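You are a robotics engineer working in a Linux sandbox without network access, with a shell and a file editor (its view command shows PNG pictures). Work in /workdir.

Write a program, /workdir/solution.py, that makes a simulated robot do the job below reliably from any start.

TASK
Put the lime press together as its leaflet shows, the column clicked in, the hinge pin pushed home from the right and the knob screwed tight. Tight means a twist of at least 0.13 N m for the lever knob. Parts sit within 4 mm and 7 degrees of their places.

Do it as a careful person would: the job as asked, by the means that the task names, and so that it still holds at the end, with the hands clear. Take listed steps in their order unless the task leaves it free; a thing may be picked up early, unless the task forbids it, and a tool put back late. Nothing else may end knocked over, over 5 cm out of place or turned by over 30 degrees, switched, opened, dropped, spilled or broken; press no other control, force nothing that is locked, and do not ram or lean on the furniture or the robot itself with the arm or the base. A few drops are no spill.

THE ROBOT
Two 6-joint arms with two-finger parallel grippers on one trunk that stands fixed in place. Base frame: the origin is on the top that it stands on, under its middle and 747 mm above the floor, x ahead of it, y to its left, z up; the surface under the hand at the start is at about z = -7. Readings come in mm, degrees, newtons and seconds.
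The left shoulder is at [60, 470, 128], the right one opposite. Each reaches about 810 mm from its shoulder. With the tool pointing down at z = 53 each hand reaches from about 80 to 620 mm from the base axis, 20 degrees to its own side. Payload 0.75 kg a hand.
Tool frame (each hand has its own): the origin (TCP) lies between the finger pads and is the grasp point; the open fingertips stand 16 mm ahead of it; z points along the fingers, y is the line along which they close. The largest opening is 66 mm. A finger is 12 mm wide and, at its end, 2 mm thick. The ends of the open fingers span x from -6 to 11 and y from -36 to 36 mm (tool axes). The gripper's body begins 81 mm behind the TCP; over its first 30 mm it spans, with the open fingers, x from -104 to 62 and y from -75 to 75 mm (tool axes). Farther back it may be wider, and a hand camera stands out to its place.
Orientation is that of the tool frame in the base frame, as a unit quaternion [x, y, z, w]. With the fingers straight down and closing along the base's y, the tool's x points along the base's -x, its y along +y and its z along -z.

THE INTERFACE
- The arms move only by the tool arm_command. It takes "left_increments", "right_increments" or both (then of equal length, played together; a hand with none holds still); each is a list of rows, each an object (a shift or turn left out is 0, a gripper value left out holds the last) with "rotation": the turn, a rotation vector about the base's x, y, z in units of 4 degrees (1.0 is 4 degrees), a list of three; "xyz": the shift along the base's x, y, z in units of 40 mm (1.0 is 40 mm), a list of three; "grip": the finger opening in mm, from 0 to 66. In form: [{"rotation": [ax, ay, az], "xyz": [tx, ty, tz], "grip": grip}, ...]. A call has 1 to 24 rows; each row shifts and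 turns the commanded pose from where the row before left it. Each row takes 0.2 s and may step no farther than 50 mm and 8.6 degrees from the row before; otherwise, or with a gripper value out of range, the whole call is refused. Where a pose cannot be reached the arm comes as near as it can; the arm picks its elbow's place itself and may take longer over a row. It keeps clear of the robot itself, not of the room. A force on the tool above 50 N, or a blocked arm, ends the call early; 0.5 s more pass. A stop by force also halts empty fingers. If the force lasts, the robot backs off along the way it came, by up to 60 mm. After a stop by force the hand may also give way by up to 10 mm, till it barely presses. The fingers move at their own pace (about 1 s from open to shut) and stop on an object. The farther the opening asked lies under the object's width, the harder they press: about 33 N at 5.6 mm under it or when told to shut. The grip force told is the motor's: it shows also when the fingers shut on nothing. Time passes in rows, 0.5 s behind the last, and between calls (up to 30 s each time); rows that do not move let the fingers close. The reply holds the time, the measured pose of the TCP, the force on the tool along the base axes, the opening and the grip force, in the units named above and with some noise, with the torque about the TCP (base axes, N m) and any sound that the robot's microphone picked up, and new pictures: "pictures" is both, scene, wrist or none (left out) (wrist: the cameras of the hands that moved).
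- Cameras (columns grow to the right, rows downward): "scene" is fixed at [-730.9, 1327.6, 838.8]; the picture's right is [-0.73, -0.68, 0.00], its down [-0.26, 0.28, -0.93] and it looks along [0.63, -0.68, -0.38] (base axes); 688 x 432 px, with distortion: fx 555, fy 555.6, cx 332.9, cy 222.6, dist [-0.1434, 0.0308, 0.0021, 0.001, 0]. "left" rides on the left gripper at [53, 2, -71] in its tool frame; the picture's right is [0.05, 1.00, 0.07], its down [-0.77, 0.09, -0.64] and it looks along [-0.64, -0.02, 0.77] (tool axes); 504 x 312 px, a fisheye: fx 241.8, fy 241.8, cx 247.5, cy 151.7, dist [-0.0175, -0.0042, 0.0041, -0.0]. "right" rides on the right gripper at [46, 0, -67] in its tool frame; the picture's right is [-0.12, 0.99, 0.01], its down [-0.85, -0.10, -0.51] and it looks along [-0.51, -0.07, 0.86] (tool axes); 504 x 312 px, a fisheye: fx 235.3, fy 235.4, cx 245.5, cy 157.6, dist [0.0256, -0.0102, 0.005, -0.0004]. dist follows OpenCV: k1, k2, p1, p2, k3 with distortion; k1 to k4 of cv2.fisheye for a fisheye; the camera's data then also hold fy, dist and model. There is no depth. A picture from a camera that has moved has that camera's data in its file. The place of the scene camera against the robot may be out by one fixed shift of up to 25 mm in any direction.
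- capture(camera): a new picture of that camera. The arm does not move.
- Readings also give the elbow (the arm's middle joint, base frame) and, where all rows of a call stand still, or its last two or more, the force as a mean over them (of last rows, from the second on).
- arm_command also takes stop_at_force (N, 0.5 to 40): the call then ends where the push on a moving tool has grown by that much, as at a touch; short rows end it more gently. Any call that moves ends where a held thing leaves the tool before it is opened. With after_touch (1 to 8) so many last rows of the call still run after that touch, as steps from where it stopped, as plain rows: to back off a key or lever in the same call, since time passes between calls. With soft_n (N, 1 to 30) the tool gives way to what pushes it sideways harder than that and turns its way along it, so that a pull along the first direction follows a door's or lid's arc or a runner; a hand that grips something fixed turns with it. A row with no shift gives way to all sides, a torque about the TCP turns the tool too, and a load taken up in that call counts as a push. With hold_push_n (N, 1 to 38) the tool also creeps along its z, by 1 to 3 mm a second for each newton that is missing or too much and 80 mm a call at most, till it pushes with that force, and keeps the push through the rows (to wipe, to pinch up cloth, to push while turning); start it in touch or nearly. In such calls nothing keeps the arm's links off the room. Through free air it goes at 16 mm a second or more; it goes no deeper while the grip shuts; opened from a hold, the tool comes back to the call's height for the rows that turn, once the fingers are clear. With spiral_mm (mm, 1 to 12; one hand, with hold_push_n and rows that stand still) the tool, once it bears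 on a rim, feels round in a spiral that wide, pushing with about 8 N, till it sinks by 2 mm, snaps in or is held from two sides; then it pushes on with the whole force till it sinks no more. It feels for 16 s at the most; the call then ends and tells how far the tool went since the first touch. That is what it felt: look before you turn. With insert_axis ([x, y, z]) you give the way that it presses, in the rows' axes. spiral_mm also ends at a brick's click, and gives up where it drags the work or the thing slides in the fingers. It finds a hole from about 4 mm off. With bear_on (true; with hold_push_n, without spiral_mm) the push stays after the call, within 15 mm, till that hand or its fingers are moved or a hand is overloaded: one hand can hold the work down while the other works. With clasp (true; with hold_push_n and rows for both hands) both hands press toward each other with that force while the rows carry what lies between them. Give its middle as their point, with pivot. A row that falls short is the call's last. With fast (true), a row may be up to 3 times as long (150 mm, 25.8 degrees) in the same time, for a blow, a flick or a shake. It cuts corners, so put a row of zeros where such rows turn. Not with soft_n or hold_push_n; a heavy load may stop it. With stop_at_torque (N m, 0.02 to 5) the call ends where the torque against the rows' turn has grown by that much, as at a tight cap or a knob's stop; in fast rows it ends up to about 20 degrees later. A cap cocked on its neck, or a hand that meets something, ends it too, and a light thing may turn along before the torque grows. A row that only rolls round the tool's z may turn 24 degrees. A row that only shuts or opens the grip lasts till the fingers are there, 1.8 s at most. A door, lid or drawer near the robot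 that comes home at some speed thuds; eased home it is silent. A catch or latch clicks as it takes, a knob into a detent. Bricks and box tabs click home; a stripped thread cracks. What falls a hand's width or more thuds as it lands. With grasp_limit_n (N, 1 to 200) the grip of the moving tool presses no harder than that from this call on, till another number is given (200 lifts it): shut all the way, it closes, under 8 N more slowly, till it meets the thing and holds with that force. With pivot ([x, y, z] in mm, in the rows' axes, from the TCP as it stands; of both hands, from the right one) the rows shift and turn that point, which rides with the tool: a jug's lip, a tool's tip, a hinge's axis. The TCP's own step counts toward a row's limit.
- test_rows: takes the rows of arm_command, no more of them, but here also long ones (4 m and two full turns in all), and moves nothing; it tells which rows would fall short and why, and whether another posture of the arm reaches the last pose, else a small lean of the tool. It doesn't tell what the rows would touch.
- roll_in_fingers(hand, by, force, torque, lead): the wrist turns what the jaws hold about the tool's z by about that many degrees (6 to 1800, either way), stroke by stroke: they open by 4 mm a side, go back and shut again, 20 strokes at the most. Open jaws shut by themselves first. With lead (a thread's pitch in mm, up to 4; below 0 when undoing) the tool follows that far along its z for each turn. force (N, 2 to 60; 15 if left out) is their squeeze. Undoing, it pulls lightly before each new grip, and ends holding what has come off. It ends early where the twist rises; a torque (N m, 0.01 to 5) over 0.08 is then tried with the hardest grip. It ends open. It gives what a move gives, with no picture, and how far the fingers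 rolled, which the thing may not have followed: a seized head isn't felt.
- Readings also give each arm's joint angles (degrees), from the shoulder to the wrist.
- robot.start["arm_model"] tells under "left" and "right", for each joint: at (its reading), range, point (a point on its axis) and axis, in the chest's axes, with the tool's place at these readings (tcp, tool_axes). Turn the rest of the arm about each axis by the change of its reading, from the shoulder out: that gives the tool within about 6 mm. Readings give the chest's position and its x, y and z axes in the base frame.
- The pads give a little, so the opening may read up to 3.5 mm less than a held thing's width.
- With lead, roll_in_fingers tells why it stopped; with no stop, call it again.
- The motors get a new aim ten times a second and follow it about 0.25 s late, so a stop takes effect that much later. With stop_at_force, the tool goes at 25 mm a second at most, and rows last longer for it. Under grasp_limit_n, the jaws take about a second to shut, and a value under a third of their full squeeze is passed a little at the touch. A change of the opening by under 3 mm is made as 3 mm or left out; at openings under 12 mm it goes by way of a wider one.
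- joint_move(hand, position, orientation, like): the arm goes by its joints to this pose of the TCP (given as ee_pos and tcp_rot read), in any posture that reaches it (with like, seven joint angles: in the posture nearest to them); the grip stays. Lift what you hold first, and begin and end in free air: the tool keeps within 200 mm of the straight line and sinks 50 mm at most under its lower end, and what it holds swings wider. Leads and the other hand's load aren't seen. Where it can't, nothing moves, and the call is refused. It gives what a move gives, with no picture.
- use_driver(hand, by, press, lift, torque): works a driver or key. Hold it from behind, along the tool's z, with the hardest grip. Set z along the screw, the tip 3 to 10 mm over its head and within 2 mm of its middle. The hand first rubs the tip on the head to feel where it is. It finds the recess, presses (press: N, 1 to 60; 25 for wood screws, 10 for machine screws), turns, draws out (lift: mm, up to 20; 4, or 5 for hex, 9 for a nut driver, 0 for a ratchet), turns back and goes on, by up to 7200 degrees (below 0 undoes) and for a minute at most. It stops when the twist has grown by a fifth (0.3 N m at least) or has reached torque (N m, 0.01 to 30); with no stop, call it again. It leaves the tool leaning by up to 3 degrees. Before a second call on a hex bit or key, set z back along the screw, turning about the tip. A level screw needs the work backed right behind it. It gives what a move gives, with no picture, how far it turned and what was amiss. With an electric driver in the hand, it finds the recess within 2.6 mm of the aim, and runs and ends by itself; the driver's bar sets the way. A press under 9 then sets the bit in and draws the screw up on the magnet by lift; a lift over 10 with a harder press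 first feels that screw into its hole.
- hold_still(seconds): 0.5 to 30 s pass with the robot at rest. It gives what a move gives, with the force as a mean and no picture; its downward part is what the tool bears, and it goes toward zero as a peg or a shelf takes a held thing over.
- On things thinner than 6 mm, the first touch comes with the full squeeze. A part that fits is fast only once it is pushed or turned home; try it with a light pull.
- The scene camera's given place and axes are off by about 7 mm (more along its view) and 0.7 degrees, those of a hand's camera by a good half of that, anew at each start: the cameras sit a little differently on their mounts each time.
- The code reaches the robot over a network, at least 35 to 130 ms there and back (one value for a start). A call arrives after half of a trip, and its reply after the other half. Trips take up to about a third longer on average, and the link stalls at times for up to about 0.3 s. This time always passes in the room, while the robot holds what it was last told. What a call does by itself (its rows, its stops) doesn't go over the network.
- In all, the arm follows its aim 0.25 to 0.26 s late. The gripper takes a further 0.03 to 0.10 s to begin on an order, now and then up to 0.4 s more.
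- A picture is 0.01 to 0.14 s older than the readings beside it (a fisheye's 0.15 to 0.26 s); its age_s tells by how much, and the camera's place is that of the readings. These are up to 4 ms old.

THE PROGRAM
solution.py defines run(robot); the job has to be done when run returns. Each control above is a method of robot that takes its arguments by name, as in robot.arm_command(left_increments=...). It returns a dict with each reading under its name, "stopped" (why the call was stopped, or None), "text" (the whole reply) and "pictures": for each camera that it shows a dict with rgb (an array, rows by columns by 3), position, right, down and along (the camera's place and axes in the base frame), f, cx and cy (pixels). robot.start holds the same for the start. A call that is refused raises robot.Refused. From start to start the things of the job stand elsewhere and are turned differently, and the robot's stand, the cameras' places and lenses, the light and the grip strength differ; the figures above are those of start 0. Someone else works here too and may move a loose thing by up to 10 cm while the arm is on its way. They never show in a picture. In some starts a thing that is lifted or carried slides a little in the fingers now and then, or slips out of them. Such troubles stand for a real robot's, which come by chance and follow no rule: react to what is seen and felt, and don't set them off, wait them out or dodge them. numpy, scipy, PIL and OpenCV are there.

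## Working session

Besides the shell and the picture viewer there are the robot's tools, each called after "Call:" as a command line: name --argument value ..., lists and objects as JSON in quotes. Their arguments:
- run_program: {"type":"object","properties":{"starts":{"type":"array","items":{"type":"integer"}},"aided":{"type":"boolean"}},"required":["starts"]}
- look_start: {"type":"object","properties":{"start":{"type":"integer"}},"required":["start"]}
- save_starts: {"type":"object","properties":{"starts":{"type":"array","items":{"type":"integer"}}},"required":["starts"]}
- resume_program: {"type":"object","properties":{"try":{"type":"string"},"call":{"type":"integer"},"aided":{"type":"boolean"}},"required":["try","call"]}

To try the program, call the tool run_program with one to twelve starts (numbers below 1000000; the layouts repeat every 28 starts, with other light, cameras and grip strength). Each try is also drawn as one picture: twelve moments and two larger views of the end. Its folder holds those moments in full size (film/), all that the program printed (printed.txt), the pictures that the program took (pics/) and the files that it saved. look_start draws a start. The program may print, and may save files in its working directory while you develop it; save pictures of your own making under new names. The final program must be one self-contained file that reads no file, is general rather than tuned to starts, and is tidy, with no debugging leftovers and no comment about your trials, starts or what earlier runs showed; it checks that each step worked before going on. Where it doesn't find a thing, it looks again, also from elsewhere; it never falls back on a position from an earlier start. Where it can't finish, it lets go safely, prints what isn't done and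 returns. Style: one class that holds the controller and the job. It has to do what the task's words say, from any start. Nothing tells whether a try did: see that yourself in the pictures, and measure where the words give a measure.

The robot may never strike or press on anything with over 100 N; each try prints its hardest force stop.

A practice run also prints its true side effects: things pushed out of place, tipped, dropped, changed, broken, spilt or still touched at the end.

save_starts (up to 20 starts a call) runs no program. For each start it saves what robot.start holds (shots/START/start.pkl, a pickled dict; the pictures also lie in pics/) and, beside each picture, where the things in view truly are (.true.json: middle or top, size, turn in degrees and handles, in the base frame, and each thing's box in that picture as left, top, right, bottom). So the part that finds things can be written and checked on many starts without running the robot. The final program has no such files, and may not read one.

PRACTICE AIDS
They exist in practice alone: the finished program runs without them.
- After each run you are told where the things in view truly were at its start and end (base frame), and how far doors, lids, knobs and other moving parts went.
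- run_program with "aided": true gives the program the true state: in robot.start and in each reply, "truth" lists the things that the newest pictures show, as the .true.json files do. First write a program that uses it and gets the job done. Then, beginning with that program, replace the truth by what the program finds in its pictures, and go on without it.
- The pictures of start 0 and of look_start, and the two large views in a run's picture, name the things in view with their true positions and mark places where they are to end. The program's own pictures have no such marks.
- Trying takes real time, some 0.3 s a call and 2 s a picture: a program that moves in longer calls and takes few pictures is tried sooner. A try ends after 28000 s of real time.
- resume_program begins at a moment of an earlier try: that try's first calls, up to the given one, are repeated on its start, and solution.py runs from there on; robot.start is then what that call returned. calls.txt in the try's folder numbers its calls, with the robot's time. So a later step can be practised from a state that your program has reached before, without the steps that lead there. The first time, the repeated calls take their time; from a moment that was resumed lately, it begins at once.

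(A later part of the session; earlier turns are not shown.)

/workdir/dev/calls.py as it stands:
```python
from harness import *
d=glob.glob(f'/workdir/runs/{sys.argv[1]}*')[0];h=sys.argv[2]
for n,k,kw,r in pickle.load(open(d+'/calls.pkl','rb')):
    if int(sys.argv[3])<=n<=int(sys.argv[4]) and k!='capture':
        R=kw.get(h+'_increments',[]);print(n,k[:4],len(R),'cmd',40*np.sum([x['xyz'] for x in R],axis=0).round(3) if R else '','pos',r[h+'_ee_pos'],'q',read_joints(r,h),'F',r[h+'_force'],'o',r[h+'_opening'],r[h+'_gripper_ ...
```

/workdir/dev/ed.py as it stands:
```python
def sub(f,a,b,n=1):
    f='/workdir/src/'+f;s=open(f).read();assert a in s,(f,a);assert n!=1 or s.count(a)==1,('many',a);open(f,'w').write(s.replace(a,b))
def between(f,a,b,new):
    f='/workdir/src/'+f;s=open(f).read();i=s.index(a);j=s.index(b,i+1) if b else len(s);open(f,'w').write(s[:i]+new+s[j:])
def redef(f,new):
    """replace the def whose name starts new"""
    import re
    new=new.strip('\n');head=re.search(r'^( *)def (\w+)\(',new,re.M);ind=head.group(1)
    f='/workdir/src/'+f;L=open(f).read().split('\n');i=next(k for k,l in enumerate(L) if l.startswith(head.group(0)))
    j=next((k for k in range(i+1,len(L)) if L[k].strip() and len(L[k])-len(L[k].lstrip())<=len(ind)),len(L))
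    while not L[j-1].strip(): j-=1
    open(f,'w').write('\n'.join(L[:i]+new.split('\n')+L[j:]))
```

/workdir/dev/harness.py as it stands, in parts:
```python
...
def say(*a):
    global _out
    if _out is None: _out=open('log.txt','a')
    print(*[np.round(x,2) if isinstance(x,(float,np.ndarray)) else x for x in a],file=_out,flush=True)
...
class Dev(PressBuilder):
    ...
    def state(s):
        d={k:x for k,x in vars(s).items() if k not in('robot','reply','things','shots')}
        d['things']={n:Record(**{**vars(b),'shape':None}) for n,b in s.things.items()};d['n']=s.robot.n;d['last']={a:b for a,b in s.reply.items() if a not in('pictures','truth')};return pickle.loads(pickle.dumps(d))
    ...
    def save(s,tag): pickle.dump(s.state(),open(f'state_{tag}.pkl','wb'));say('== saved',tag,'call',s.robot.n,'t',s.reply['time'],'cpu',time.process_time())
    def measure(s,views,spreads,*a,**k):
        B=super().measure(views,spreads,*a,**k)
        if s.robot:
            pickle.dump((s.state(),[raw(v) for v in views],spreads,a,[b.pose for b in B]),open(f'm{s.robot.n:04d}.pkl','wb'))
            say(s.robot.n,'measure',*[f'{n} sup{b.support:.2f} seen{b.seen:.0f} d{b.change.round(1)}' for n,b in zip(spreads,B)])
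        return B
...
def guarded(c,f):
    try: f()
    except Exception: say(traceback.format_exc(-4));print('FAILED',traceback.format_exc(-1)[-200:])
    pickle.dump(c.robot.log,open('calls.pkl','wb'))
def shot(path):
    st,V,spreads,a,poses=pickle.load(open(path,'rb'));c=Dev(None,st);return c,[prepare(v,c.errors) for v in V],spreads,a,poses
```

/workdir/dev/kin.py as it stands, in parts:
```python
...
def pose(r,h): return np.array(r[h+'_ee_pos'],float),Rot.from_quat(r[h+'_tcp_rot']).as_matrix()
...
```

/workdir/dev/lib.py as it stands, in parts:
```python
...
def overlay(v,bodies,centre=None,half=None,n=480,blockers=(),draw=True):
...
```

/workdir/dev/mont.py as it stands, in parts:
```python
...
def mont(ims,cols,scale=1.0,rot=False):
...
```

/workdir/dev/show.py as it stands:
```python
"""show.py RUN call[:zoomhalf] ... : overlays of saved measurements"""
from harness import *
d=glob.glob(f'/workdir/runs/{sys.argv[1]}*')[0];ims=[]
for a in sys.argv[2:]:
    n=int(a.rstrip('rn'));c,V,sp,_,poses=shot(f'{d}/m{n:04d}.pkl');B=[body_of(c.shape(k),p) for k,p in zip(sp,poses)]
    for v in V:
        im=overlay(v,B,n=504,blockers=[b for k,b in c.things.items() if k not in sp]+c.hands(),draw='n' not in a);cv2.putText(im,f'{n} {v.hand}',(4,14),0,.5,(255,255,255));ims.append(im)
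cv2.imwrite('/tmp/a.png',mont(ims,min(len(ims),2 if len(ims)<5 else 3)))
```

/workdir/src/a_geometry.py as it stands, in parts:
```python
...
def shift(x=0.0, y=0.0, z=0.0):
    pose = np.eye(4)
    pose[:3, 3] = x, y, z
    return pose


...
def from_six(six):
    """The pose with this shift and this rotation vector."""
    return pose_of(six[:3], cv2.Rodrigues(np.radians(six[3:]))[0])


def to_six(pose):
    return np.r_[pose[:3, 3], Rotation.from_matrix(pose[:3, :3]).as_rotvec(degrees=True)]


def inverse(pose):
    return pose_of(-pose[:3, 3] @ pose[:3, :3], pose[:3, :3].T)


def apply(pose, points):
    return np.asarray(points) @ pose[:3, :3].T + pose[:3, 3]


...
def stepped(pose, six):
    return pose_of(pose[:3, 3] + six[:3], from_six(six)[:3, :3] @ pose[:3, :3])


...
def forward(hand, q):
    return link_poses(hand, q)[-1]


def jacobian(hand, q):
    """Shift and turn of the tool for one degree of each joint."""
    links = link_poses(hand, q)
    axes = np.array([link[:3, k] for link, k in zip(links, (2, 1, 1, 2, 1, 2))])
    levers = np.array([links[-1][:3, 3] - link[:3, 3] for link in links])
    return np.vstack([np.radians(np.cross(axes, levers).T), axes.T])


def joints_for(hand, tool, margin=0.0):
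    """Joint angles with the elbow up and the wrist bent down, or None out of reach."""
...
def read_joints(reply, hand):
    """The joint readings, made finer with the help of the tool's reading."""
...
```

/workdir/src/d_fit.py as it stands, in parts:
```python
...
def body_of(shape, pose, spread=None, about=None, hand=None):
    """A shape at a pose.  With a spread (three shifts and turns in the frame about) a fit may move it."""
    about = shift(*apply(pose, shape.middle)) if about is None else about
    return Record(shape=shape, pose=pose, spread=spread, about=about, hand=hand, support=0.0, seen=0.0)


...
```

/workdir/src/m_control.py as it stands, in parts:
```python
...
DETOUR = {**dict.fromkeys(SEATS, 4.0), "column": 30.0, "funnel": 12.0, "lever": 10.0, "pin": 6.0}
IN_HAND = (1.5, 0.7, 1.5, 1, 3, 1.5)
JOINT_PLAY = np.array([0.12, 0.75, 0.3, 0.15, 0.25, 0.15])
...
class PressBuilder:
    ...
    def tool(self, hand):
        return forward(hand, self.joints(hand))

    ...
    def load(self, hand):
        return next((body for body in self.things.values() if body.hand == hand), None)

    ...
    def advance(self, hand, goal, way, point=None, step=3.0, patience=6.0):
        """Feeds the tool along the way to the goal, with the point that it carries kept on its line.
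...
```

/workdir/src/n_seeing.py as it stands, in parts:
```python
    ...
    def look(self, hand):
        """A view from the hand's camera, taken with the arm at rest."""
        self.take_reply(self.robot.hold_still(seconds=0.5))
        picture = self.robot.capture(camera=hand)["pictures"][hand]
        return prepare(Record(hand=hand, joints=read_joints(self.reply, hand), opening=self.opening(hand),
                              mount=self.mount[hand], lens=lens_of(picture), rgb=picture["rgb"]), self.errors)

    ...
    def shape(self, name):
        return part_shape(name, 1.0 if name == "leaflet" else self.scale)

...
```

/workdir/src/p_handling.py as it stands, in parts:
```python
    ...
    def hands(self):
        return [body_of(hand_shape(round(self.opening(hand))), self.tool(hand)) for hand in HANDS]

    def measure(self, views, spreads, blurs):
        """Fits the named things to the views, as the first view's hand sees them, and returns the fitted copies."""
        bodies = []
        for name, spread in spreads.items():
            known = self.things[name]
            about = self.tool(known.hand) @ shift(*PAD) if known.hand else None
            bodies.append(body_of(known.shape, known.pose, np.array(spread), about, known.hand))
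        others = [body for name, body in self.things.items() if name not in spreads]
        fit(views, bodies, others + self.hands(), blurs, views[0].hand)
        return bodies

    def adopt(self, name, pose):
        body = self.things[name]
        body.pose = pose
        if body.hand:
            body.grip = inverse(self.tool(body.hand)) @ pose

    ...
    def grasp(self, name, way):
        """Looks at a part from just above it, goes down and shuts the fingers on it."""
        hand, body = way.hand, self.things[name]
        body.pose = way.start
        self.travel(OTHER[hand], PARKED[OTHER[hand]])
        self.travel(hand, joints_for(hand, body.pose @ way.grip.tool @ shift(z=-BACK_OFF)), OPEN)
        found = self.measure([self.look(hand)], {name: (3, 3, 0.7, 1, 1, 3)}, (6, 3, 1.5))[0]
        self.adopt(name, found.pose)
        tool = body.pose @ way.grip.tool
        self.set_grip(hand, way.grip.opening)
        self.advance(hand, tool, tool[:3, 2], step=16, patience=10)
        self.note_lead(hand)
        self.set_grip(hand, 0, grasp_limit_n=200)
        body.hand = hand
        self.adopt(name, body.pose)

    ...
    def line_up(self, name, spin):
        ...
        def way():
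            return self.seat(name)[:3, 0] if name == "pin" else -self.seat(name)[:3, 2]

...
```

View /tmp/a.png

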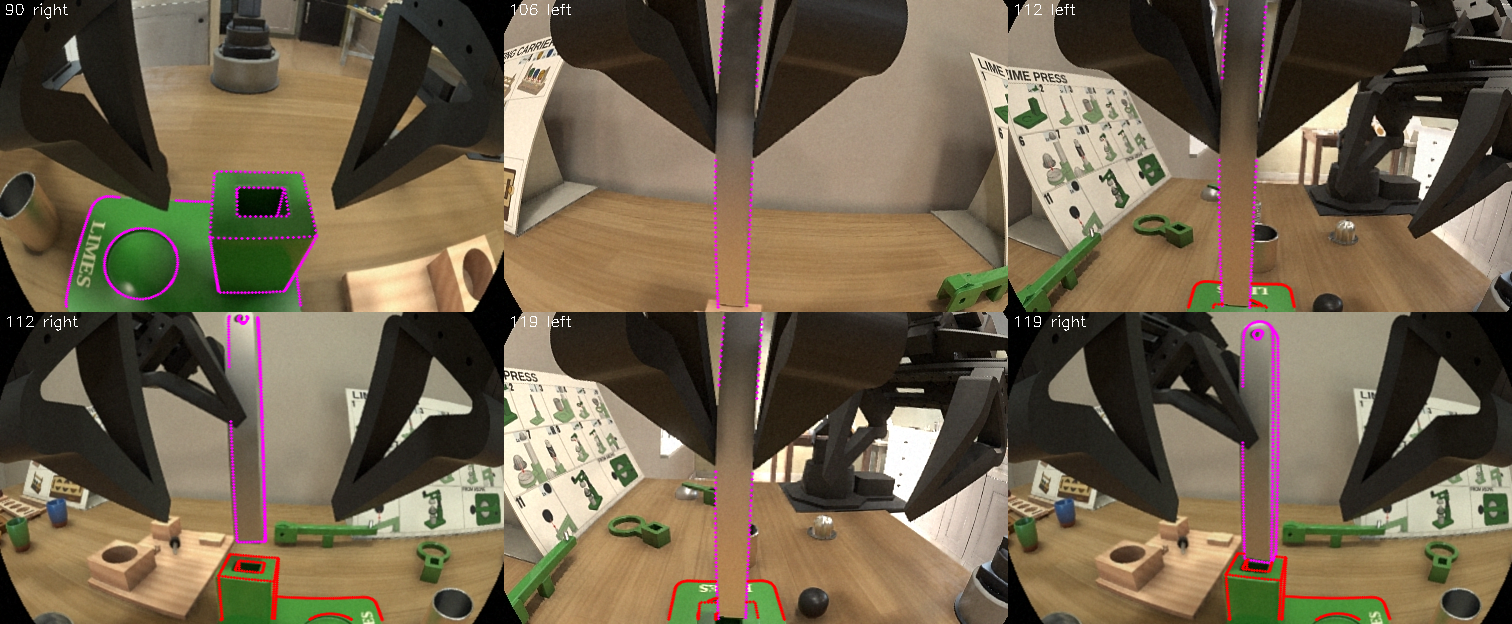

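```bash
cd /workdir/dev && cat > /tmp/x.py <<'E'
import sys; sys.path.insert(0,'/workdir/dev')
from harness import *
for n in (58,90,95,106,112,119):
    c,V,sp,a,poses=shot(f'/workdir/runs/017_start11/m{n:04d}.pkl')
    for k,p in zip(sp,poses):
        print(n,k,'prior',to_six(c.things[k].pose),'fit',to_six(p))
        if c.things[k].hand: print('    in hand',to_six(inverse(c.tool(c.things[k].hand))@p@from_six(np.array([-5.3,0,98.53,0,135,0]))))
E
python3 /tmp/x.py; python3 calls.py 017 right 63 88
```

```text
58 base prior [ 439.45  -40.78   -3.58   -0.05   -0.1  -169.96] fit [ 439.97  -40.39   -3.3     0.24    0.06 -169.98]
90 base prior [305.21   1.41  -9.59   0.92   1.32 -89.79] fit [309.29  -0.68  -3.97  -0.19  -0.32 -89.56]
95 column prior [489.64 178.81   5.21   0.08   0.18   0.19] fit [485.17 178.88   4.56  -0.19   1.11   2.33]
106 column prior [485.8  179.39  59.98   0.     1.12   2.34] fit [486.07 178.25  60.14  -0.18   2.5    4.12]
    in hand [-1.74 -0.22  0.68 -1.1   1.41 -1.36]
112 column prior [308.45   0.11 105.7   -0.14   0.05 -89.81] fit [310.2   -3.81 106.31  -1.89  -1.77 -81.86]
    in hand [-1.95  0.44  0.44 -6.84 -0.9  -6.86]
112 base prior [307.65  -2.59  -3.22  -0.17  -0.3  -88.1 ] fit [307.88  -3.15  -2.82   0.04   0.03 -88.26]
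119 column prior [307.87  -4.63  92.51  -0.3    0.15 -87.97] fit [306.62  -5.25  92.27  -0.38  -0.07 -95.79]
    in hand [-2.09 -0.16  0.93 -1.42 -1.06 -1.22]
119 base prior [307.88  -3.15  -2.82   0.04   0.03 -88.26] fit [309.    -2.56  -2.79  -0.16   0.03 -89.01]
63 arm_ 1 cmd [ 0.8  -0.68 -2.76] pos [437.2, -33.5, 64.7] q [ 46.38  45.24  51.62   8.32  76.48 -58.99] F [1.5, 0.6, 2.9] o 50.2 0.1 
64 arm_ 3 cmd [0. 0. 0.] pos [437.4, -33.7, 64.2] q [ 46.35  45.28  51.65   8.32  76.46 -59.  ] F [-4.0, -3.7, 1.1] o 41.9 32.4 
65 arm_ 1 cmd [ 0.32  0.56 12.12] pos [437.4, -33.7, 64.2] q [ 46.36  45.16  51.88   8.32  76.21 -59.01] F [6.2, 6.6, 1.5] o 41.9 33.1 
66 arm_ 1 cmd [-1.88  1.52 -8.2 ] pos [436.6, -34.2, 64.3] q [ 46.34  45.18  51.82   8.4   76.53 -59.41] F [-5.0, -4.8, -1.6] o 41.9 32.6 
67 arm_ 2 cmd [-0.96  3.28 -0.04] pos [437.4, -33.8, 64.2] q [ 46.21  46.2   49.91   8.64  78.2  -62.57] F [-7.3, -7.8, -0.9] o 41.9 32.9 
68 arm_ 2 cmd [-5.4   6.12 -0.04] pos [436.3, -32.0, 64.1] q [ 46.31  46.61  49.18   8.93  78.76 -65.67] F [-6.4, -8.0, -1.0] o 41.9 33.0 
69 arm_ 3 cmd [-8.36  7.72 -0.04] pos [430.2, -24.5, 63.8] q [ 47.05  48.12  46.41   9.51  80.91 -71.91] F [-6.9, -9.3, -0.7] o 41.9 33.3 
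70 arm_ 2 cmd [-9.88  4.72  1.48] pos [422.7, -20.4, 63.6] q [ 47.8   48.4   45.92   9.7   81.8  -76.29] F [-6.2, -9.4, -2.6] o 42.2 32.9 
71 arm_ 2 cmd [-10.84   3.88   8.32] pos [410.2, -15.3, 63.4] q [ 49.1   48.02  46.63   9.59  82.22 -80.97] F [2.4, 0.9, -8.4] o 42.2 33.0 
72 arm_ 2 cmd [-7.48  2.96  0.16] pos [402.8, -12.9, 63.3] q [ 49.76  47.71  47.23   9.79  82.39 -83.98] F [2.5, 0.8, -9.3] o 42.2 32.9 
73 arm_ 2 cmd [-8.28  4.08 -9.12] pos [395.1, -9.2, 63.1] q [ 50.47  47.81  47.11  10.12  83.   -87.1 ] F [-3.1, -8.2, 0.3] o 41.9 33.1 
74 arm_ 2 cmd [-10.24   2.44   3.8 ] pos [387.3, -5.7, 62.7] q [ 51.26  47.7   47.41  10.25  83.2  -91.49] F [8.4, 9.5, 3.6] o 42.2 33.0 
75 arm_ 2 cmd [-11.4    1.84   5.36] pos [373.2, -2.5, 62.3] q [ 52.62  47.45  47.91  10.13  84.22 -97.18] F [7.5, 8.2, -2.6] o 42.2 33.5 
76 arm_ 2 cmd [-7.56  1.12  0.24] pos [363.9, -0.3, 62.0] q [  53.48   47.18   48.5    10.24   84.62 -100.48] F [8.2, 8.1, -1.7] o 41.9 33.2 
77 arm_ 2 cmd [-7.76  0.96  0.28] pos [355.1, 1.3, 61.6] q [  54.35   47.     48.9    10.09   85.2  -104.17] F [7.5, 7.5, -1.2] o 42.2 32.7 
78 arm_ 2 cmd [-9.24  1.16  0.44] pos [347.4, 2.7, 61.2] q [  55.15   46.92   49.11    9.9    85.79 -107.77] F [8.7, 10.6, -2.5] o 42.2 33.5 
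79 arm_ 2 cmd [-11.12   1.12   0.48] pos [335.3, 2.6, 60.7] q [  56.16   46.02   50.92    9.99   85.82 -113.02] F [10.1, 12.6, -1.4] o 42.2 32.8 
80 arm_ 2 cmd [-9.68  1.72  0.64] pos [326.7, 3.4, 60.4] q [  57.13   45.43   52.03    9.51   85.69 -116.18] F [9.2, 12.1, -2.2] o 42.2 33.2 
81 arm_ 2 cmd [-11.12   1.6    0.68] pos [316.2, 5.2, 60.5] q [  58.22   45.23   52.41    9.36   86.32 -120.14] F [8.2, 8.0, -4.1] o 41.9 33.3 
82 arm_ 1 cmd [-6.8   0.4   0.72] pos [310.8, 5.0, 60.4] q [  58.76   44.88   53.09    9.21   86.4  -122.67] F [8.2, 9.8, -3.4] o 42.2 33.3 
83 arm_ 1 cmd [-6.6   0.64  0.76] pos [305.2, 5.4, 60.5] q [  59.4    44.52   53.71    8.93   86.4  -124.95] F [7.9, 11.0, -2.5] o 42.2 33.1 
84 arm_ 1 cmd [-2.12  0.36  0.76] pos [303.0, 5.7, 60.3] q [  59.65   44.43   53.91    8.84   86.4  -125.57] F [8.7, 10.2, -4.3] o 41.9 33.1 
85 arm_ 2 cmd [ 12.36  -7.76 -15.04] pos [302.6, 5.4, 60.3] q [  59.54   43.45   55.72    9.22   84.68 -126.  ] F [6.9, 11.1, 5.0] o 42.2 33.0 
86 arm_ 3 cmd [0. 0. 0.] pos [301.8, 5.5, 57.5] q [  59.51   43.38   56.42    9.54   83.93 -125.98] F [5.3, 8.8, -0.1] o 50.2 0.0 
87 arm_ 4 cmd [ 8.24 -3.84 51.2 ] pos [307.3, 1.0, 98.5] q [  58.76   42.26   50.61    9.48   91.33 -125.51] F [0.0, 2.3, -4.6] o 50.2 0.4 
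88 arm_ 3 cmd [0. 0. 0.] pos [308.6, 0.7, 103.3] q [  58.61   42.23   49.75    9.51   92.14 -125.51] F [-1.5, -1.0, -3.5] o 66.0 0.0 
```

```bash
cd /workdir/dev && cat > /tmp/x.py <<'E'
import sys; sys.path.insert(0,'/workdir/dev')
from harness import *
G=from_six(np.array([-5.3,0,98.53,0,135,0]))@shift(*PAD);ims=[]
for n in (106,112,119):
  for sg in (.3,.1):
    c,V,sp,a,poses=shot(f'/workdir/runs/017_start11/m{n:04d}.pkl');b=c.things['column'];T=c.tool('left')@shift(*PAD)
    six=to_six(inverse(T)@b.pose@G)*(1,0,1,0,1,0);c.adopt('column',T@from_six(six)@inverse(G))
    sp['column']=(1.5,sg,1.5,sg,3,sg);B=c.measure(V,sp,*a)
    print(n,sg,to_six(inverse(T)@B[0].pose@G),B[0].support,to_six(inverse(B[-1].pose)@B[0].pose))
  if n>106:
    for v in V: ims+=[overlay(v,B,B[0].pose[:3,3],30,380,draw=d) for d in(0,1)]
cv2.imwrite('/tmp/a.png',mont(ims,4))
E
python3 /tmp/x.py
```

```text
106 0.3 [-2.29 -0.05  1.23 -0.51  1.03 -0.72] 0.6998725969679415 [0. 0. 0. 0. 0. 0.]
106 0.1 [-2.97 -0.    1.79 -0.06  0.33 -0.15] 0.6574756696337019 [0. 0. 0. 0. 0. 0.]
112 0.3 [-3.24  0.1   1.08 -0.54 -0.93 -0.5 ] 0.7197968720482687 [  2.15   1.06 109.51   0.04  -2.42  -2.69]
112 0.1 [-3.44  0.06  1.22 -0.13 -0.91 -0.07] 0.7107298341605011 [  2.2    0.99 109.56   0.07  -2.42  -3.27]
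119 0.3 [-2.75 -0.08  1.21 -0.31 -1.01 -0.13] 0.7038952175979251 [ 2.97 -2.96 95.29 -0.08 -0.16 -8.26]
119 0.1 [-2.99 -0.06  1.34 -0.11 -0.96  0.03] 0.696804198567263 [ 3.05 -3.02 95.38 -0.1  -0.13 -8.52]
```

View /tmp/a.png

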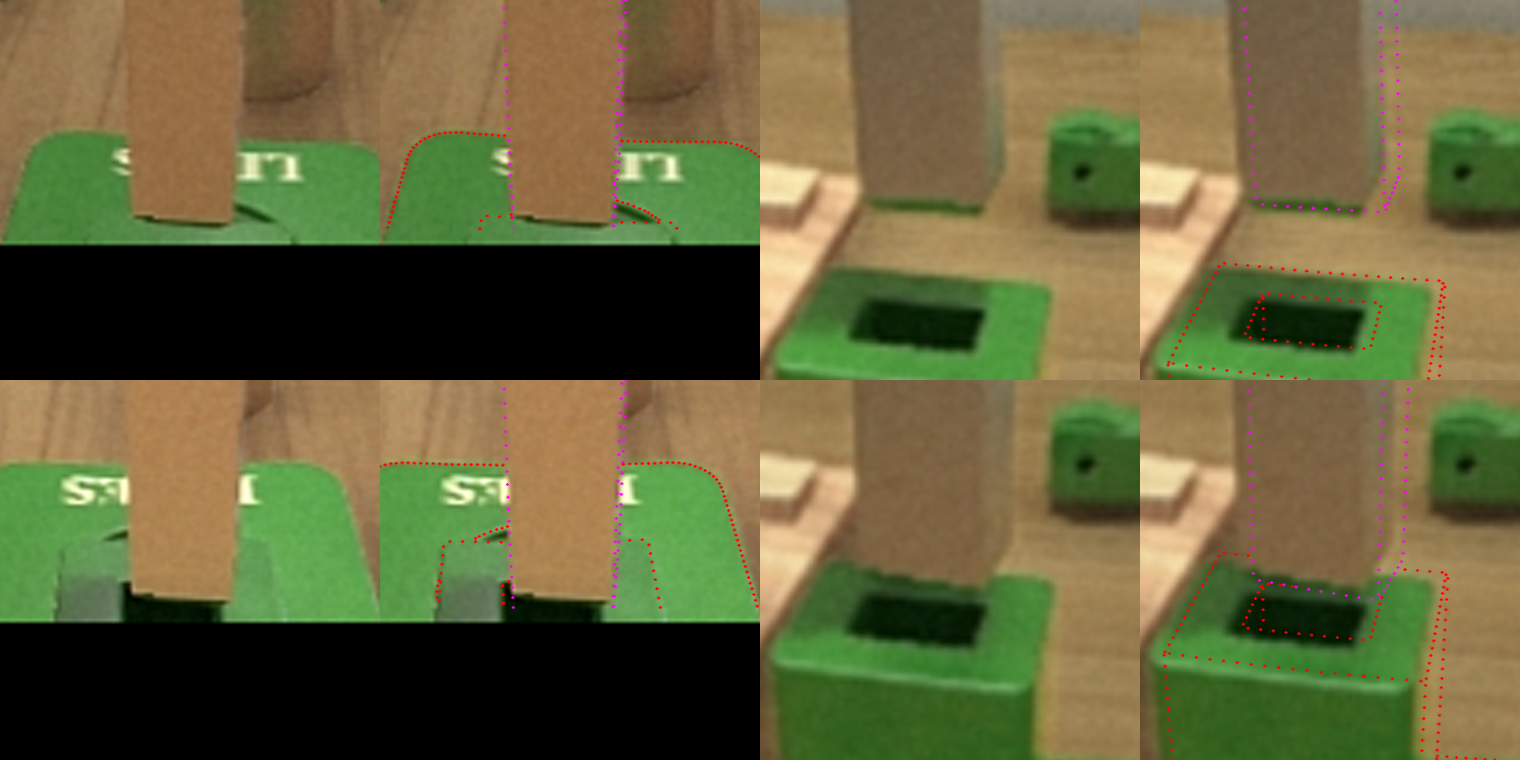

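```bash
cd /workdir && python3 - <<'E'
import sys; sys.path.insert(0,'dev')
from ed import *
sub('m_control.py',"IN_HAND = (1.5, 0.7, 1.5, 1, 3, 1.5)","IN_HAND = (1.5, 0.25, 1.5, 0.2, 3, 0.2)")
redef('p_handling.py','''
    def measure(self, views, spreads, blurs):
        """Fits the named things to the views, as the first view's hand sees them, and returns the fitted copies."""
        bodies = []
        for name, spread in spreads.items():
            known = self.things[name]
            pose, pads = known.pose, None
            if known.hand:
                pads, pinch = self.tool(known.hand) @ shift(*PAD), known.pinch @ shift(*PAD)
                pose = pads @ from_six(to_six(inverse(pads) @ pose @ pinch) * (1, 0, 1, 0, 1, 0)) @ inverse(pinch)
            bodies.append(body_of(known.shape, pose, np.array(spread), pads, known.hand))
        others = [body for name, body in self.things.items() if name not in spreads]
        self.fitted = fit(views, bodies, others + self.hands(), blurs, views[0].hand)
        return bodies
''')
sub('p_handling.py',"        body.hand = hand\n","        body.hand, body.pinch = hand, way.grip.tool\n")
E
python3 - <<'E'
import re
s=open('/workdir/dev/harness.py').read()
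s=s.replace("spreads,a,[b.pose for b in B]),open","spreads,a,[b.pose for b in B]+[v.pose for v in s.fitted]),open").replace("'things','shots')","'things','shots','fitted')")
open('/workdir/dev/harness.py','w').write(s)
open('/workdir/dev/show.py','w').write('''"""show.py RUN call[n][:zoomhalf] ... : overlays of saved measurements (n = no marks)"""
from harness import *
d=sorted(glob.glob(f'/workdir/runs/{sys.argv[1]}*'))[-1];ims=[];zoom=any(':' in a for a in sys.argv[2:])
for a in sys.argv[2:]:
    a,_,z=a.partition(':');n=int(a.rstrip('n'));c,V,sp,_,poses=shot(f'{d}/m{n:04d}.pkl');B=[body_of(c.shape(k),p) for k,p in zip(sp,poses)];k0=list(sp)[0]
    for v,p in zip(V,poses[len(sp):]): v.pose=p
    for v in V:
        im=overlay(v,B,*((apply(B[0].pose,c.scale*np.array(NOSES.get(k0,(0,0,0)))),float(z),380) if z else (None,None,504)),blockers=[b for k,b in c.things.items() if k not in sp]+c.hands(),draw='n' not in a);cv2.putText(im,f'{n} {v.hand}',(4,14),0,.5,(255,255,255));ims.append(im)
cv2.imwrite('/tmp/a.png',mont(ims,min(len(ims),4 if zoom else 2 if len(ims) in(2,4) else 3)))
''')
E
cat > solution.py <<'E'
import sys; sys.path.insert(0,'/workdir/dev')
from harness import *
def run(robot):
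    c=Dev(robot,'/workdir/runs/017_start11/state_taken.pkl')
    def job():
        n='column';m=c.move;b=c.things[n];b.pinch=m.grip.tool;h=m.hand
        p=c.plan=c.line_up(n,m.spin);c.save('lined')
        c.advance(h,shift(z=-25)@p.tool,p.way,p.nose,2,8)
        V=[c.look(w) for w in p.watchers];B=c.measure(V,{n:IN_HAND,'base':(1,1,.7,.3,.3,.7)},(3,1.5,1));say(to_six(inverse(B[1].pose)@B[0].pose));c.save('in')
    guarded(c,job)
E
```

```text
(no output)
```

Call:
resume_program --try "017_start11" --call 106

```text
start 11: the program ran to its end; ended at 198 s after 40 calls; force stops 0; side effects: press column is still touched; picture: runs/018_start11/film.png
truly, at the start (base frame, mm): lime press base middle [389.0, -45.0, 41.0], turned -79.0 degrees; steel juice cup middle [293.0, -190.0, 23.0], turned -162.0 degrees; funnel holder middle [457.0, -256.0, 11.0], turned 59.0 degrees; press funnel middle [196.0, 153.0, 17.0], turned 29.0 degrees; strainer cone middle [145.0, -266.0, 15.0], turned -95.0 degrees; return spring middle [306.0, -319.0, 20.0], turned 159.0 degrees; press head middle [375.0, -429.0, 14.0], turned 59.0 degrees; press lever middle [523.0, -79.0, 22.0], turned 1.0 degrees; hinge pin middle [439.0, 142.0, 17.0], turned 28.0 degrees; press column middle [487.0, 185.0, 91.0], turned 90.0 degrees; lever knob middle [220.0, -84.0, 12.0], turned 132.0 degrees; blue clay cup middle [441.0, 467.0, 25.0], turned -77.0 degrees; green clay cup middle [307.0, 441.0, 25.0], turned -119.0 degrees; yellow clay cup middle [257.0, 530.0, 25.0], turned -116.0 degrees; deck rest middle [422.0, 696.0, 4.0], turned -76.0 degrees; tasting carrier leaflet middle [649.0, 712.0, 139.0], turned -90.0 degrees
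truly, at the end (base frame, mm): lime press base middle [308.0, -47.0, 41.0], turned 1.0 degrees; steel juice cup middle [293.0, -190.0, 23.0], turned -162.0 degrees; funnel holder middle [457.0, -256.0, 11.0], turned 59.0 degrees; press funnel middle [196.0, 153.0, 17.0], turned 29.0 degrees; strainer cone middle [145.0, -266.0, 15.0], turned -95.0 degrees; return spring middle [306.0, -319.0, 20.0], turned 159.0 degrees; press head middle [375.0, -429.0, 14.0], turned 59.0 degrees; press lever middle [523.0, -79.0, 22.0], turned 1.0 degrees; hinge pin middle [439.0, 144.0, 17.0], turned 28.0 degrees; press column middle [308.0, 2.0, 138.0], turned 1.0 degrees; lever knob middle [220.0, -84.0, 12.0], turned 132.0 degrees; press parts rack middle [417.0, 146.0, 18.0], turned -89.0 degrees; green clay cup middle [307.0, 441.0, 25.0], turned -119.0 degrees
```

```bash
cd /workdir && dev/lg; cd dev; python3 calls.py 018 left 119 160 | cut -c1-170
```

```text
press 0.69 [-1.09 -2.02 0.58 0.01 0. 0.95]
112 measure column sup0.72 seen288 d[-1.9 0.1 0.4 -0.4 -2.3 -0.3] base sup0.69 seen152 d[0.2 -0.4 -0. 0.2 0.1 -0.1]
115 advance left 0.86 calls 3 [-0.65 -0.56 -0.82 0.25 0.04 -0.02] F [0.3, -0.6, 1.6]
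119 measure column sup0.73 seen306 d[-2.1 0.2 -1.3 -0.2 -0. -0.3] base sup0.63 seen168 d[0.6 -0.1 0.2 -0.1 0. -0.7]
122 advance left -0.0 calls 3 [1.22 1.08 0.02 0.13 -0.09 0.03] F [0.8, -1.1, 1.0]
== saved lined call 122 t 180.7 cpu 1.32
142 advance left 28.98 calls 20 [-0.88 0.27 -28.89 0.51 -0.01 -0.12] F [-3.4, 6.9, 12.1]
146 measure column sup0.69 seen243 d[2.1 0.1 1.2 0.1 0.9 -0.7] base sup0.62 seen224 d[-0.2 0.4 0.3 -0.1 0.1 0.2]
[-0.3 0.49 56.79 -0.38 0.47 -0.03]
== saved in call 146 t 198.3 cpu 1.54
120 arm_ 1 cmd [ 1.2   0.48 -2.72] pos [303.4, 10.4, 178.6] q [-53.33  11.99  93.4  -33.93  45.3   55.59] F [-0.6, 1.5, -1.4] o 13.2 32.7 
121 arm_ 1 cmd [ 0.04  0.08 -2.88] pos [302.7, 10.1, 178.6] q [-53.31  12.    93.46 -34.34  45.37  56.59] F [0.4, -0.4, 1.8] o 13.2 32.6 
122 arm_ 1 cmd [ 0.44  0.24 -2.92] pos [302.1, 9.4, 175.0] q [-53.3   12.21  94.02 -35.3   44.71  57.29] F [0.8, -1.1, 1.0] o 13.2 33.0 
123 arm_ 1 cmd [ 1.08  1.12 -1.96] pos [303.6, 10.0, 172.9] q [-53.08  12.39  94.2  -35.65  44.51  57.77] F [0.3, -0.7, 2.6] o 13.2 33.2 
124 arm_ 1 cmd [-0.52  0.32 -1.96] pos [303.1, 10.9, 170.2] q [-53.08  12.38  94.73 -35.89  44.12  58.2 ] F [0.5, -0.8, 0.8] o 13.2 32.8 
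125 arm_ 1 cmd [-0.32 -0.4  -1.96] pos [302.8, 11.2, 168.2] q [-53.08  12.36  95.19 -36.22  43.67  58.56] F [1.1, -2.0, 2.1] o 13.2 32.8 
126 arm_ 1 cmd [-0.12 -0.68 -1.96] pos [302.6, 11.2, 166.0] q [-53.13  12.58  95.18 -36.02  43.73  58.59] F [-2.6, 0.2, -0.3] o 13.2 33.1 
127 arm_ 1 cmd [ 0.32 -0.88 -2.  ] pos [303.2, 10.7, 164.8] q [-53.09  12.78  95.15 -36.21  43.6   59.12] F [-0.3, 1.4, 1.9] o 13.2 32.8 
128 arm_ 1 cmd [-0.32 -0.36 -2.  ] pos [303.3, 10.4, 163.3] q [-53.09  12.94  95.21 -36.39  43.48  59.21] F [0.7, 0.9, 2.3] o 13.2 32.9 
129 arm_ 1 cmd [-0.28 -0.08 -2.  ] pos [303.4, 10.0, 161.7] q [-53.09  13.08  95.37 -36.66  43.17  59.35] F [-0.1, 1.4, 1.3] o 13.2 32.9 
130 arm_ 1 cmd [-0.36  0.12 -2.  ] pos [303.3, 10.1, 159.0] q [-53.11  13.16  95.86 -37.09  42.58  59.82] F [-1.2, 2.3, 3.9] o 13.2 32.4 
131 arm_ 1 cmd [-0.4  0.  -2. ] pos [303.5, 9.9, 157.5] q [-53.09  13.3   95.98 -37.34  42.38  60.08] F [0.0, 0.7, 2.5] o 13.2 33.1 
132 arm_ 1 cmd [-0.72  0.16 -2.  ] pos [303.0, 9.8, 155.0] q [-53.07  13.45  96.31 -37.92  42.1   61.17] F [0.1, 0.7, 2.8] o 13.2 33.0 
133 arm_ 1 cmd [-0.44  0.16 -1.96] pos [302.3, 10.3, 152.3] q [-53.09  13.48  96.83 -38.35  41.66  61.97] F [0.2, -0.8, 1.6] o 13.2 32.9 
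134 arm_ 1 cmd [ 0.08 -0.24 -1.96] pos [302.8, 10.6, 151.4] q [-53.1   13.48  97.01 -38.32  41.31  61.61] F [1.3, -0.3, 1.7] o 13.2 33.2 
135 arm_ 1 cmd [-0.56 -0.56 -1.96] pos [302.5, 10.2, 149.3] q [-53.18  13.63  97.2  -38.41  40.99  61.57] F [0.3, 0.0, 1.5] o 13.2 33.0 
136 arm_ 1 cmd [ 0.28 -0.   -2.  ] pos [302.3, 10.2, 147.7] q [-53.18  13.8   97.23 -38.54  41.    61.78] F [0.3, -0.2, 1.3] o 13.2 32.5 
137 arm_ 1 cmd [ 0.16 -0.04 -2.  ] pos [302.0, 9.9, 145.5] q [-53.17  14.    97.42 -38.99  40.79  62.49] F [0.3, -1.7, 1.9] o 13.2 32.9 
138 arm_ 1 cmd [ 0.12 -0.   -2.  ] pos [302.2, 9.9, 145.4] q [-53.11  13.99  97.52 -39.33  40.68  62.58] F [-0.2, 2.0, 3.8] o 13.2 32.4 
139 arm_ 1 cmd [-0.28 -0.16 -1.96] pos [302.5, 9.9, 145.4] q [-53.    14.    97.63 -39.81  40.6   62.79] F [-1.9, 3.3, 6.7] o 13.2 32.7 
140 arm_ 1 cmd [-0.76 -0.16 -2.24] pos [302.5, 9.9, 145.4] q [-52.97  14.01  97.64 -39.96  40.63  63.16] F [-3.2, 5.5, 7.5] o 13.2 33.0 
141 arm_ 1 cmd [-0.32 -0.12 -1.92] pos [302.5, 9.9, 145.3] q [-52.98  14.01  97.64 -39.9   40.61  63.26] F [-3.0, 6.4, 9.3] o 13.2 33.3 
142 arm_ 1 cmd [-0.36 -0.12 -1.92] pos [302.8, 9.3, 145.5] q [-52.99  14.07  97.6  -40.09  40.48  63.42] F [-3.4, 6.9, 12.1] o 13.2 32.9 
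143 hold 0 cmd  pos [302.8, 9.2, 145.5] q [-53.    14.07  97.62 -40.11  40.42  63.48] F [-1.4, 5.0, 10.5] o 13.2 33.4 
145 hold 0 cmd  pos [302.8, 9.2, 145.5] q [-53.    14.07  97.62 -40.11  40.42  63.48] F [-1.8, 4.3, 10.9] o 13.2 32.9 
```

```bash
cd /workdir && python3 - <<'E'
import pickle
L=pickle.load(open('runs/018_start11/calls.pkl','rb'))
for n,k,kw,r in L:
    if 'click' in r['text'].lower(): print(n,r['text'])
print(L[-5][3]['text'], list(L[-5][3]))
E
cat > solution.py <<'E'
import sys; sys.path.insert(0,'/workdir/dev')
from harness import *
def run(robot):
    c=Dev(robot,'/workdir/runs/018_start11/state_in.pkl')
    def job():
        n='column';m=c.move;b=c.things[n];h=m.hand;p=c.plan
        def see():
            V=[c.look(w) for w in p.watchers];B=c.measure(V,{n:IN_HAND,'base':(1,1,.7,.3,.3,.7)},(3,1.5,1));say(to_six(inverse(B[1].pose)@B[0].pose));c.adopt(n,B[0].pose)
        c.advance(h,shift(z=-25)@p.tool,p.way,None,3,18);see()
    guarded(c,job)
E
```

```text
time: 196.2
left_ee_pos: [302.8, 9.3, 145.5]
left_tcp_rot: [0.67, 0.65, -0.257, 0.251]
left_force: [-3.4, 6.9, 12.1]
left_torque: [0.33, 0.18, -0.09]
left_opening: 13.2
left_gripper_force: 32.9
left_joint angles: [53.0, 14.1, 0.0, 97.6, 40.1, 40.5, -63.4]
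left_elbow: [138.9, 366.1, 404.8]
right_ee_pos: [221.9, -15.6, 168.7]
right_tcp_rot: [-0.145, 0.917, 0.049, 0.369]
right_force: [-0.4, 0.5, 2.6]
right_torque: [-0.08, -0.04, -0.11]
right_opening: 66.0
right_gripper_force: 0.0
right_joint angles: [85.9, 14.0, 0.0, 93.7, -46.4, 63.1, 86.5]
right_elbow: [68.9, -340.1, 404.9]
left joints allow a turn about the tool's z of: [110.0, -240.0]
chest position: [0.2, -0.2, 128.2]
chest axes: [[1.0, 0.0, 0.0001], [0.0, 1.0, 0.0], [-0.0001, 0.0, 1.0]] ['stopped', 'text', 'time', 'left_ee_pos', 'left_tcp_rot', 'left_force', 'left_torque', 'left_opening', 'left_gripper_force', 'left_joint angles', 'left_elbow', 'right_ee_pos', 'right_tcp_rot', 'right_force', 'right_torque', 'right_opening', 'right_gripper_force', 'right_joint angles', 'right_elbow', "left joints allow a turn about the tool's z of", 'chest position', 'chest axes']
```

Call:
resume_program --try "018_start11" --call 146

```text
start 11: the program ran to its end; ended at 207 s after 11 calls; force stops 0; side effects: press column is still touched; picture: runs/019_start11/film.png
truly, at the start (base frame, mm): lime press base middle [389.0, -45.0, 41.0], turned -79.0 degrees; steel juice cup middle [293.0, -190.0, 23.0], turned -162.0 degrees; funnel holder middle [457.0, -256.0, 11.0], turned 59.0 degrees; press funnel middle [196.0, 153.0, 17.0], turned 29.0 degrees; strainer cone middle [145.0, -266.0, 15.0], turned -95.0 degrees; return spring middle [306.0, -319.0, 20.0], turned 159.0 degrees; press head middle [375.0, -429.0, 14.0], turned 59.0 degrees; press lever middle [523.0, -79.0, 22.0], turned 1.0 degrees; hinge pin middle [439.0, 142.0, 17.0], turned 28.0 degrees; press column middle [487.0, 185.0, 91.0], turned 90.0 degrees; lever knob middle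 [220.0, -84.0, 12.0], turned 132.0 degrees; blue clay cup middle [441.0, 467.0, 25.0], turned -77.0 degrees; green clay cup middle [307.0, 441.0, 25.0], turned -119.0 degrees; yellow clay cup middle [257.0, 530.0, 25.0], turned -116.0 degrees; deck rest middle [422.0, 696.0, 4.0], turned -76.0 degrees; tasting carrier leaflet middle [649.0, 712.0, 139.0], turned -90.0 degrees
truly, at the end (base frame, mm): lime press base middle [308.0, -47.0, 41.0], turned 1.0 degrees; steel juice cup middle [293.0, -190.0, 23.0], turned -162.0 degrees; funnel holder middle [457.0, -256.0, 11.0], turned 59.0 degrees; press funnel middle [196.0, 153.0, 17.0], turned 29.0 degrees; strainer cone middle [145.0, -266.0, 15.0], turned -95.0 degrees; return spring middle [306.0, -319.0, 20.0], turned 159.0 degrees; press head middle [375.0, -429.0, 14.0], turned 59.0 degrees; press lever middle [523.0, -79.0, 22.0], turned 1.0 degrees; hinge pin middle [439.0, 144.0, 17.0], turned 28.0 degrees; press column middle [307.0, 2.0, 137.0], turned 1.0 degrees; lever knob middle [220.0, -84.0, 12.0], turned 132.0 degrees; press parts rack middle [417.0, 146.0, 18.0], turned -89.0 degrees; green clay cup middle [307.0, 441.0, 25.0], turned -119.0 degrees
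```

```bash
cd /workdir && dev/lg; cd dev; python3 calls.py 019 left 119 180 | cut -c1-170
```

```text
153 advance left 28.44 calls 7 [-0.11 0.92 -28.45 0.6 0.24 0.05] F [-1.1, 1.4, 22.3]
154 SOUND heard: snap
157 measure column sup0.70 seen243 d[1.7 0. 0.9 -0.2 0.8 -0.5] base sup0.61 seen223 d[-0.2 0.8 -0.2 -0.1 -0. 0.1]
[-0.32 0.29 56.25 -0.03 0.47 0.01]
147 arm_ 1 cmd [-0.92  0.4  -2.92] pos [302.9, 9.3, 145.1] q [-52.99  14.1   97.63 -40.1   40.41  63.52] F [-1.5, 6.4, 13.0] o 13.2 32.8 
148 arm_ 1 cmd [-0.92  0.4  -2.92] pos [302.8, 8.4, 145.3] q [-53.16  14.07  97.69 -40.02  39.98  63.5 ] F [-1.1, 5.0, 15.7] o 13.2 33.6 
149 arm_ 1 cmd [-1.68  1.76 -3.28] pos [302.6, 8.3, 145.3] q [-53.22  14.06  97.67 -39.81  39.97  63.5 ] F [-2.7, 3.3, 14.5] o 13.2 33.3 
150 arm_ 1 cmd [-0.36  1.36 -2.72] pos [302.6, 8.5, 145.3] q [-53.03  14.13  97.63 -40.41  40.3   64.2 ] F [-0.9, 1.8, 15.8] o 13.2 32.9 
151 arm_ 1 cmd [-0.24  0.76 -2.88] pos [302.8, 8.4, 145.3] q [-53.1   14.11  97.64 -40.14  40.12  63.58] F [1.7, -0.6, 19.3] o 13.2 32.8 
152 arm_ 1 cmd [-1.08  1.28 -2.92] pos [302.7, 8.4, 145.3] q [-53.14  14.04  97.79 -40.22  39.9   63.58] F [1.4, -1.1, 22.1] o 13.2 33.1 
153 arm_ 1 cmd [-1.56  1.52 -3.08] pos [302.0, 8.5, 145.1] q [-53.13  14.07  97.74 -40.24  40.19  63.79] F [-1.1, 1.4, 22.3] o 13.2 33.6 
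154 hold 0 cmd  pos [302.0, 9.5, 144.0] q [-53.09  14.08  97.82 -40.02  40.29  63.6 ] F [0.6, 0.6, 19.7] o 13.2 32.9 
156 hold 0 cmd  pos [302.0, 9.5, 144.0] q [-53.09  14.08  97.82 -40.02  40.29  63.6 ] F [0.3, 1.2, 20.3] o 13.2 32.6 
```

```bash
cd /workdir/dev && cat > /tmp/x.py <<'E'
import sys; sys.path.insert(0,'/workdir/dev')
from harness import *
for st,runs,h,rng in (('018_start11/state_lined',['018','019'],'left',(123,160)),('012_start11/state_survey',['017'],'right',(60,86))):
    c=Dev(None,f'/workdir/runs/{st}.pkl');A=forward(h,c.aim[h]);X=[];Y=[]
    for r in runs:
        for n,k,kw,rep in pickle.load(open(f'/workdir/runs/{r}_start11/calls.pkl','rb')):
            if n<=c.n: continue
            if 'heard' in rep: print(n,rep['heard'])
            for row in kw.get(h+'_increments',[]): A=stepped(A,np.r_[np.array(row['xyz'])*40,np.array(row['rotation'])*4])
            if k=='arm_command' and rng[0]<=n<=rng[1]:
                q=read_joints(rep,h);J=jacobian(h,q);X.append(joints_for(h,A)-q);Y.append(np.degrees(J[:3]).T@np.array(rep[h+'_force'])/1000+J[3:].T@rep[h+'_torque'])
    X,Y=np.array(X),np.array(Y)
    for j in range(6): p=np.polyfit(X[:,j],Y[:,j],1);print(j,'Nm/deg',p.round(3).tolist(),'res',(Y[:,j]-np.polyval(p,X[:,j])).std().round(2),'range',X[:,j].min().round(1),X[:,j].max().round(1))
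    if h=='left': print(np.c_[X,Y][10::2])
E
python3 /tmp/x.py
```

```text
154 snap
0 Nm/deg [-0.614, -0.042] res 0.33 range -0.6 0.2
1 Nm/deg [-5.559, -2.599] res 0.77 range -0.5 1.5
2 Nm/deg [-4.626, 1.742] res 0.91 range 0.3 2.3
3 Nm/deg [-0.799, -0.6] res 0.22 range -1.0 1.2
4 Nm/deg [-1.404, -1.889] res 0.47 range -1.8 -0.8
5 Nm/deg [-0.082, 0.049] res 0.05 range 0.2 1.5
[[ -0.14  -0.45   0.59  -0.37  -1.39   0.17  -0.17  -0.69  -0.69  -0.19  -0.06  -0.02]
 [ -0.12  -0.2    0.39  -0.69  -1.01   0.76   0.05  -0.69  -0.55  -0.05  -0.04   0.05]
 [  0.02  -0.16   0.41  -0.94  -1.03   0.96  -0.37  -0.86  -1.04  -0.19  -0.18   0.07]
 [ -0.14   0.17   0.51  -0.67  -1.2    1.44  -0.12  -3.17  -1.25  -0.26   0.44  -0.06]
 [ -0.43   0.5    0.59  -0.02  -1.43   1.21   0.12  -4.67  -1.54  -0.31   0.63  -0.04]
 [ -0.62   0.73   0.91   0.44  -1.52   0.93   0.83  -6.44  -3.08  -0.59   0.23  -0.14]
 [ -0.46   1.04   1.37   0.29  -0.81   1.05  -0.34  -7.66  -4.59  -1.09  -0.32  -0.07]
 [ -0.56   1.22   1.93   0.83  -1.16   0.43   0.57  -9.91  -7.79  -1.56  -1.43  -0.03]
 [ -0.55   1.51   2.3    1.21  -0.78   0.32  -0.08 -11.85  -8.45  -1.82  -1.34   0.01]]
0 Nm/deg [-0.939, -0.477] res 0.39 range -0.5 1.2
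1 Nm/deg [-0.674, 0.626] res 1.65 range -0.5 1.6
2 Nm/deg [0.294, -0.083] res 2.06 range -3.3 -0.1
3 Nm/deg [0.246, -0.567] res 0.21 range 0.6 1.8
4 Nm/deg [-1.085, -0.08] res 1.36 range -1.1 1.9
5 Nm/deg [-0.147, -0.133] res 0.04 range -3.9 -0.5
```

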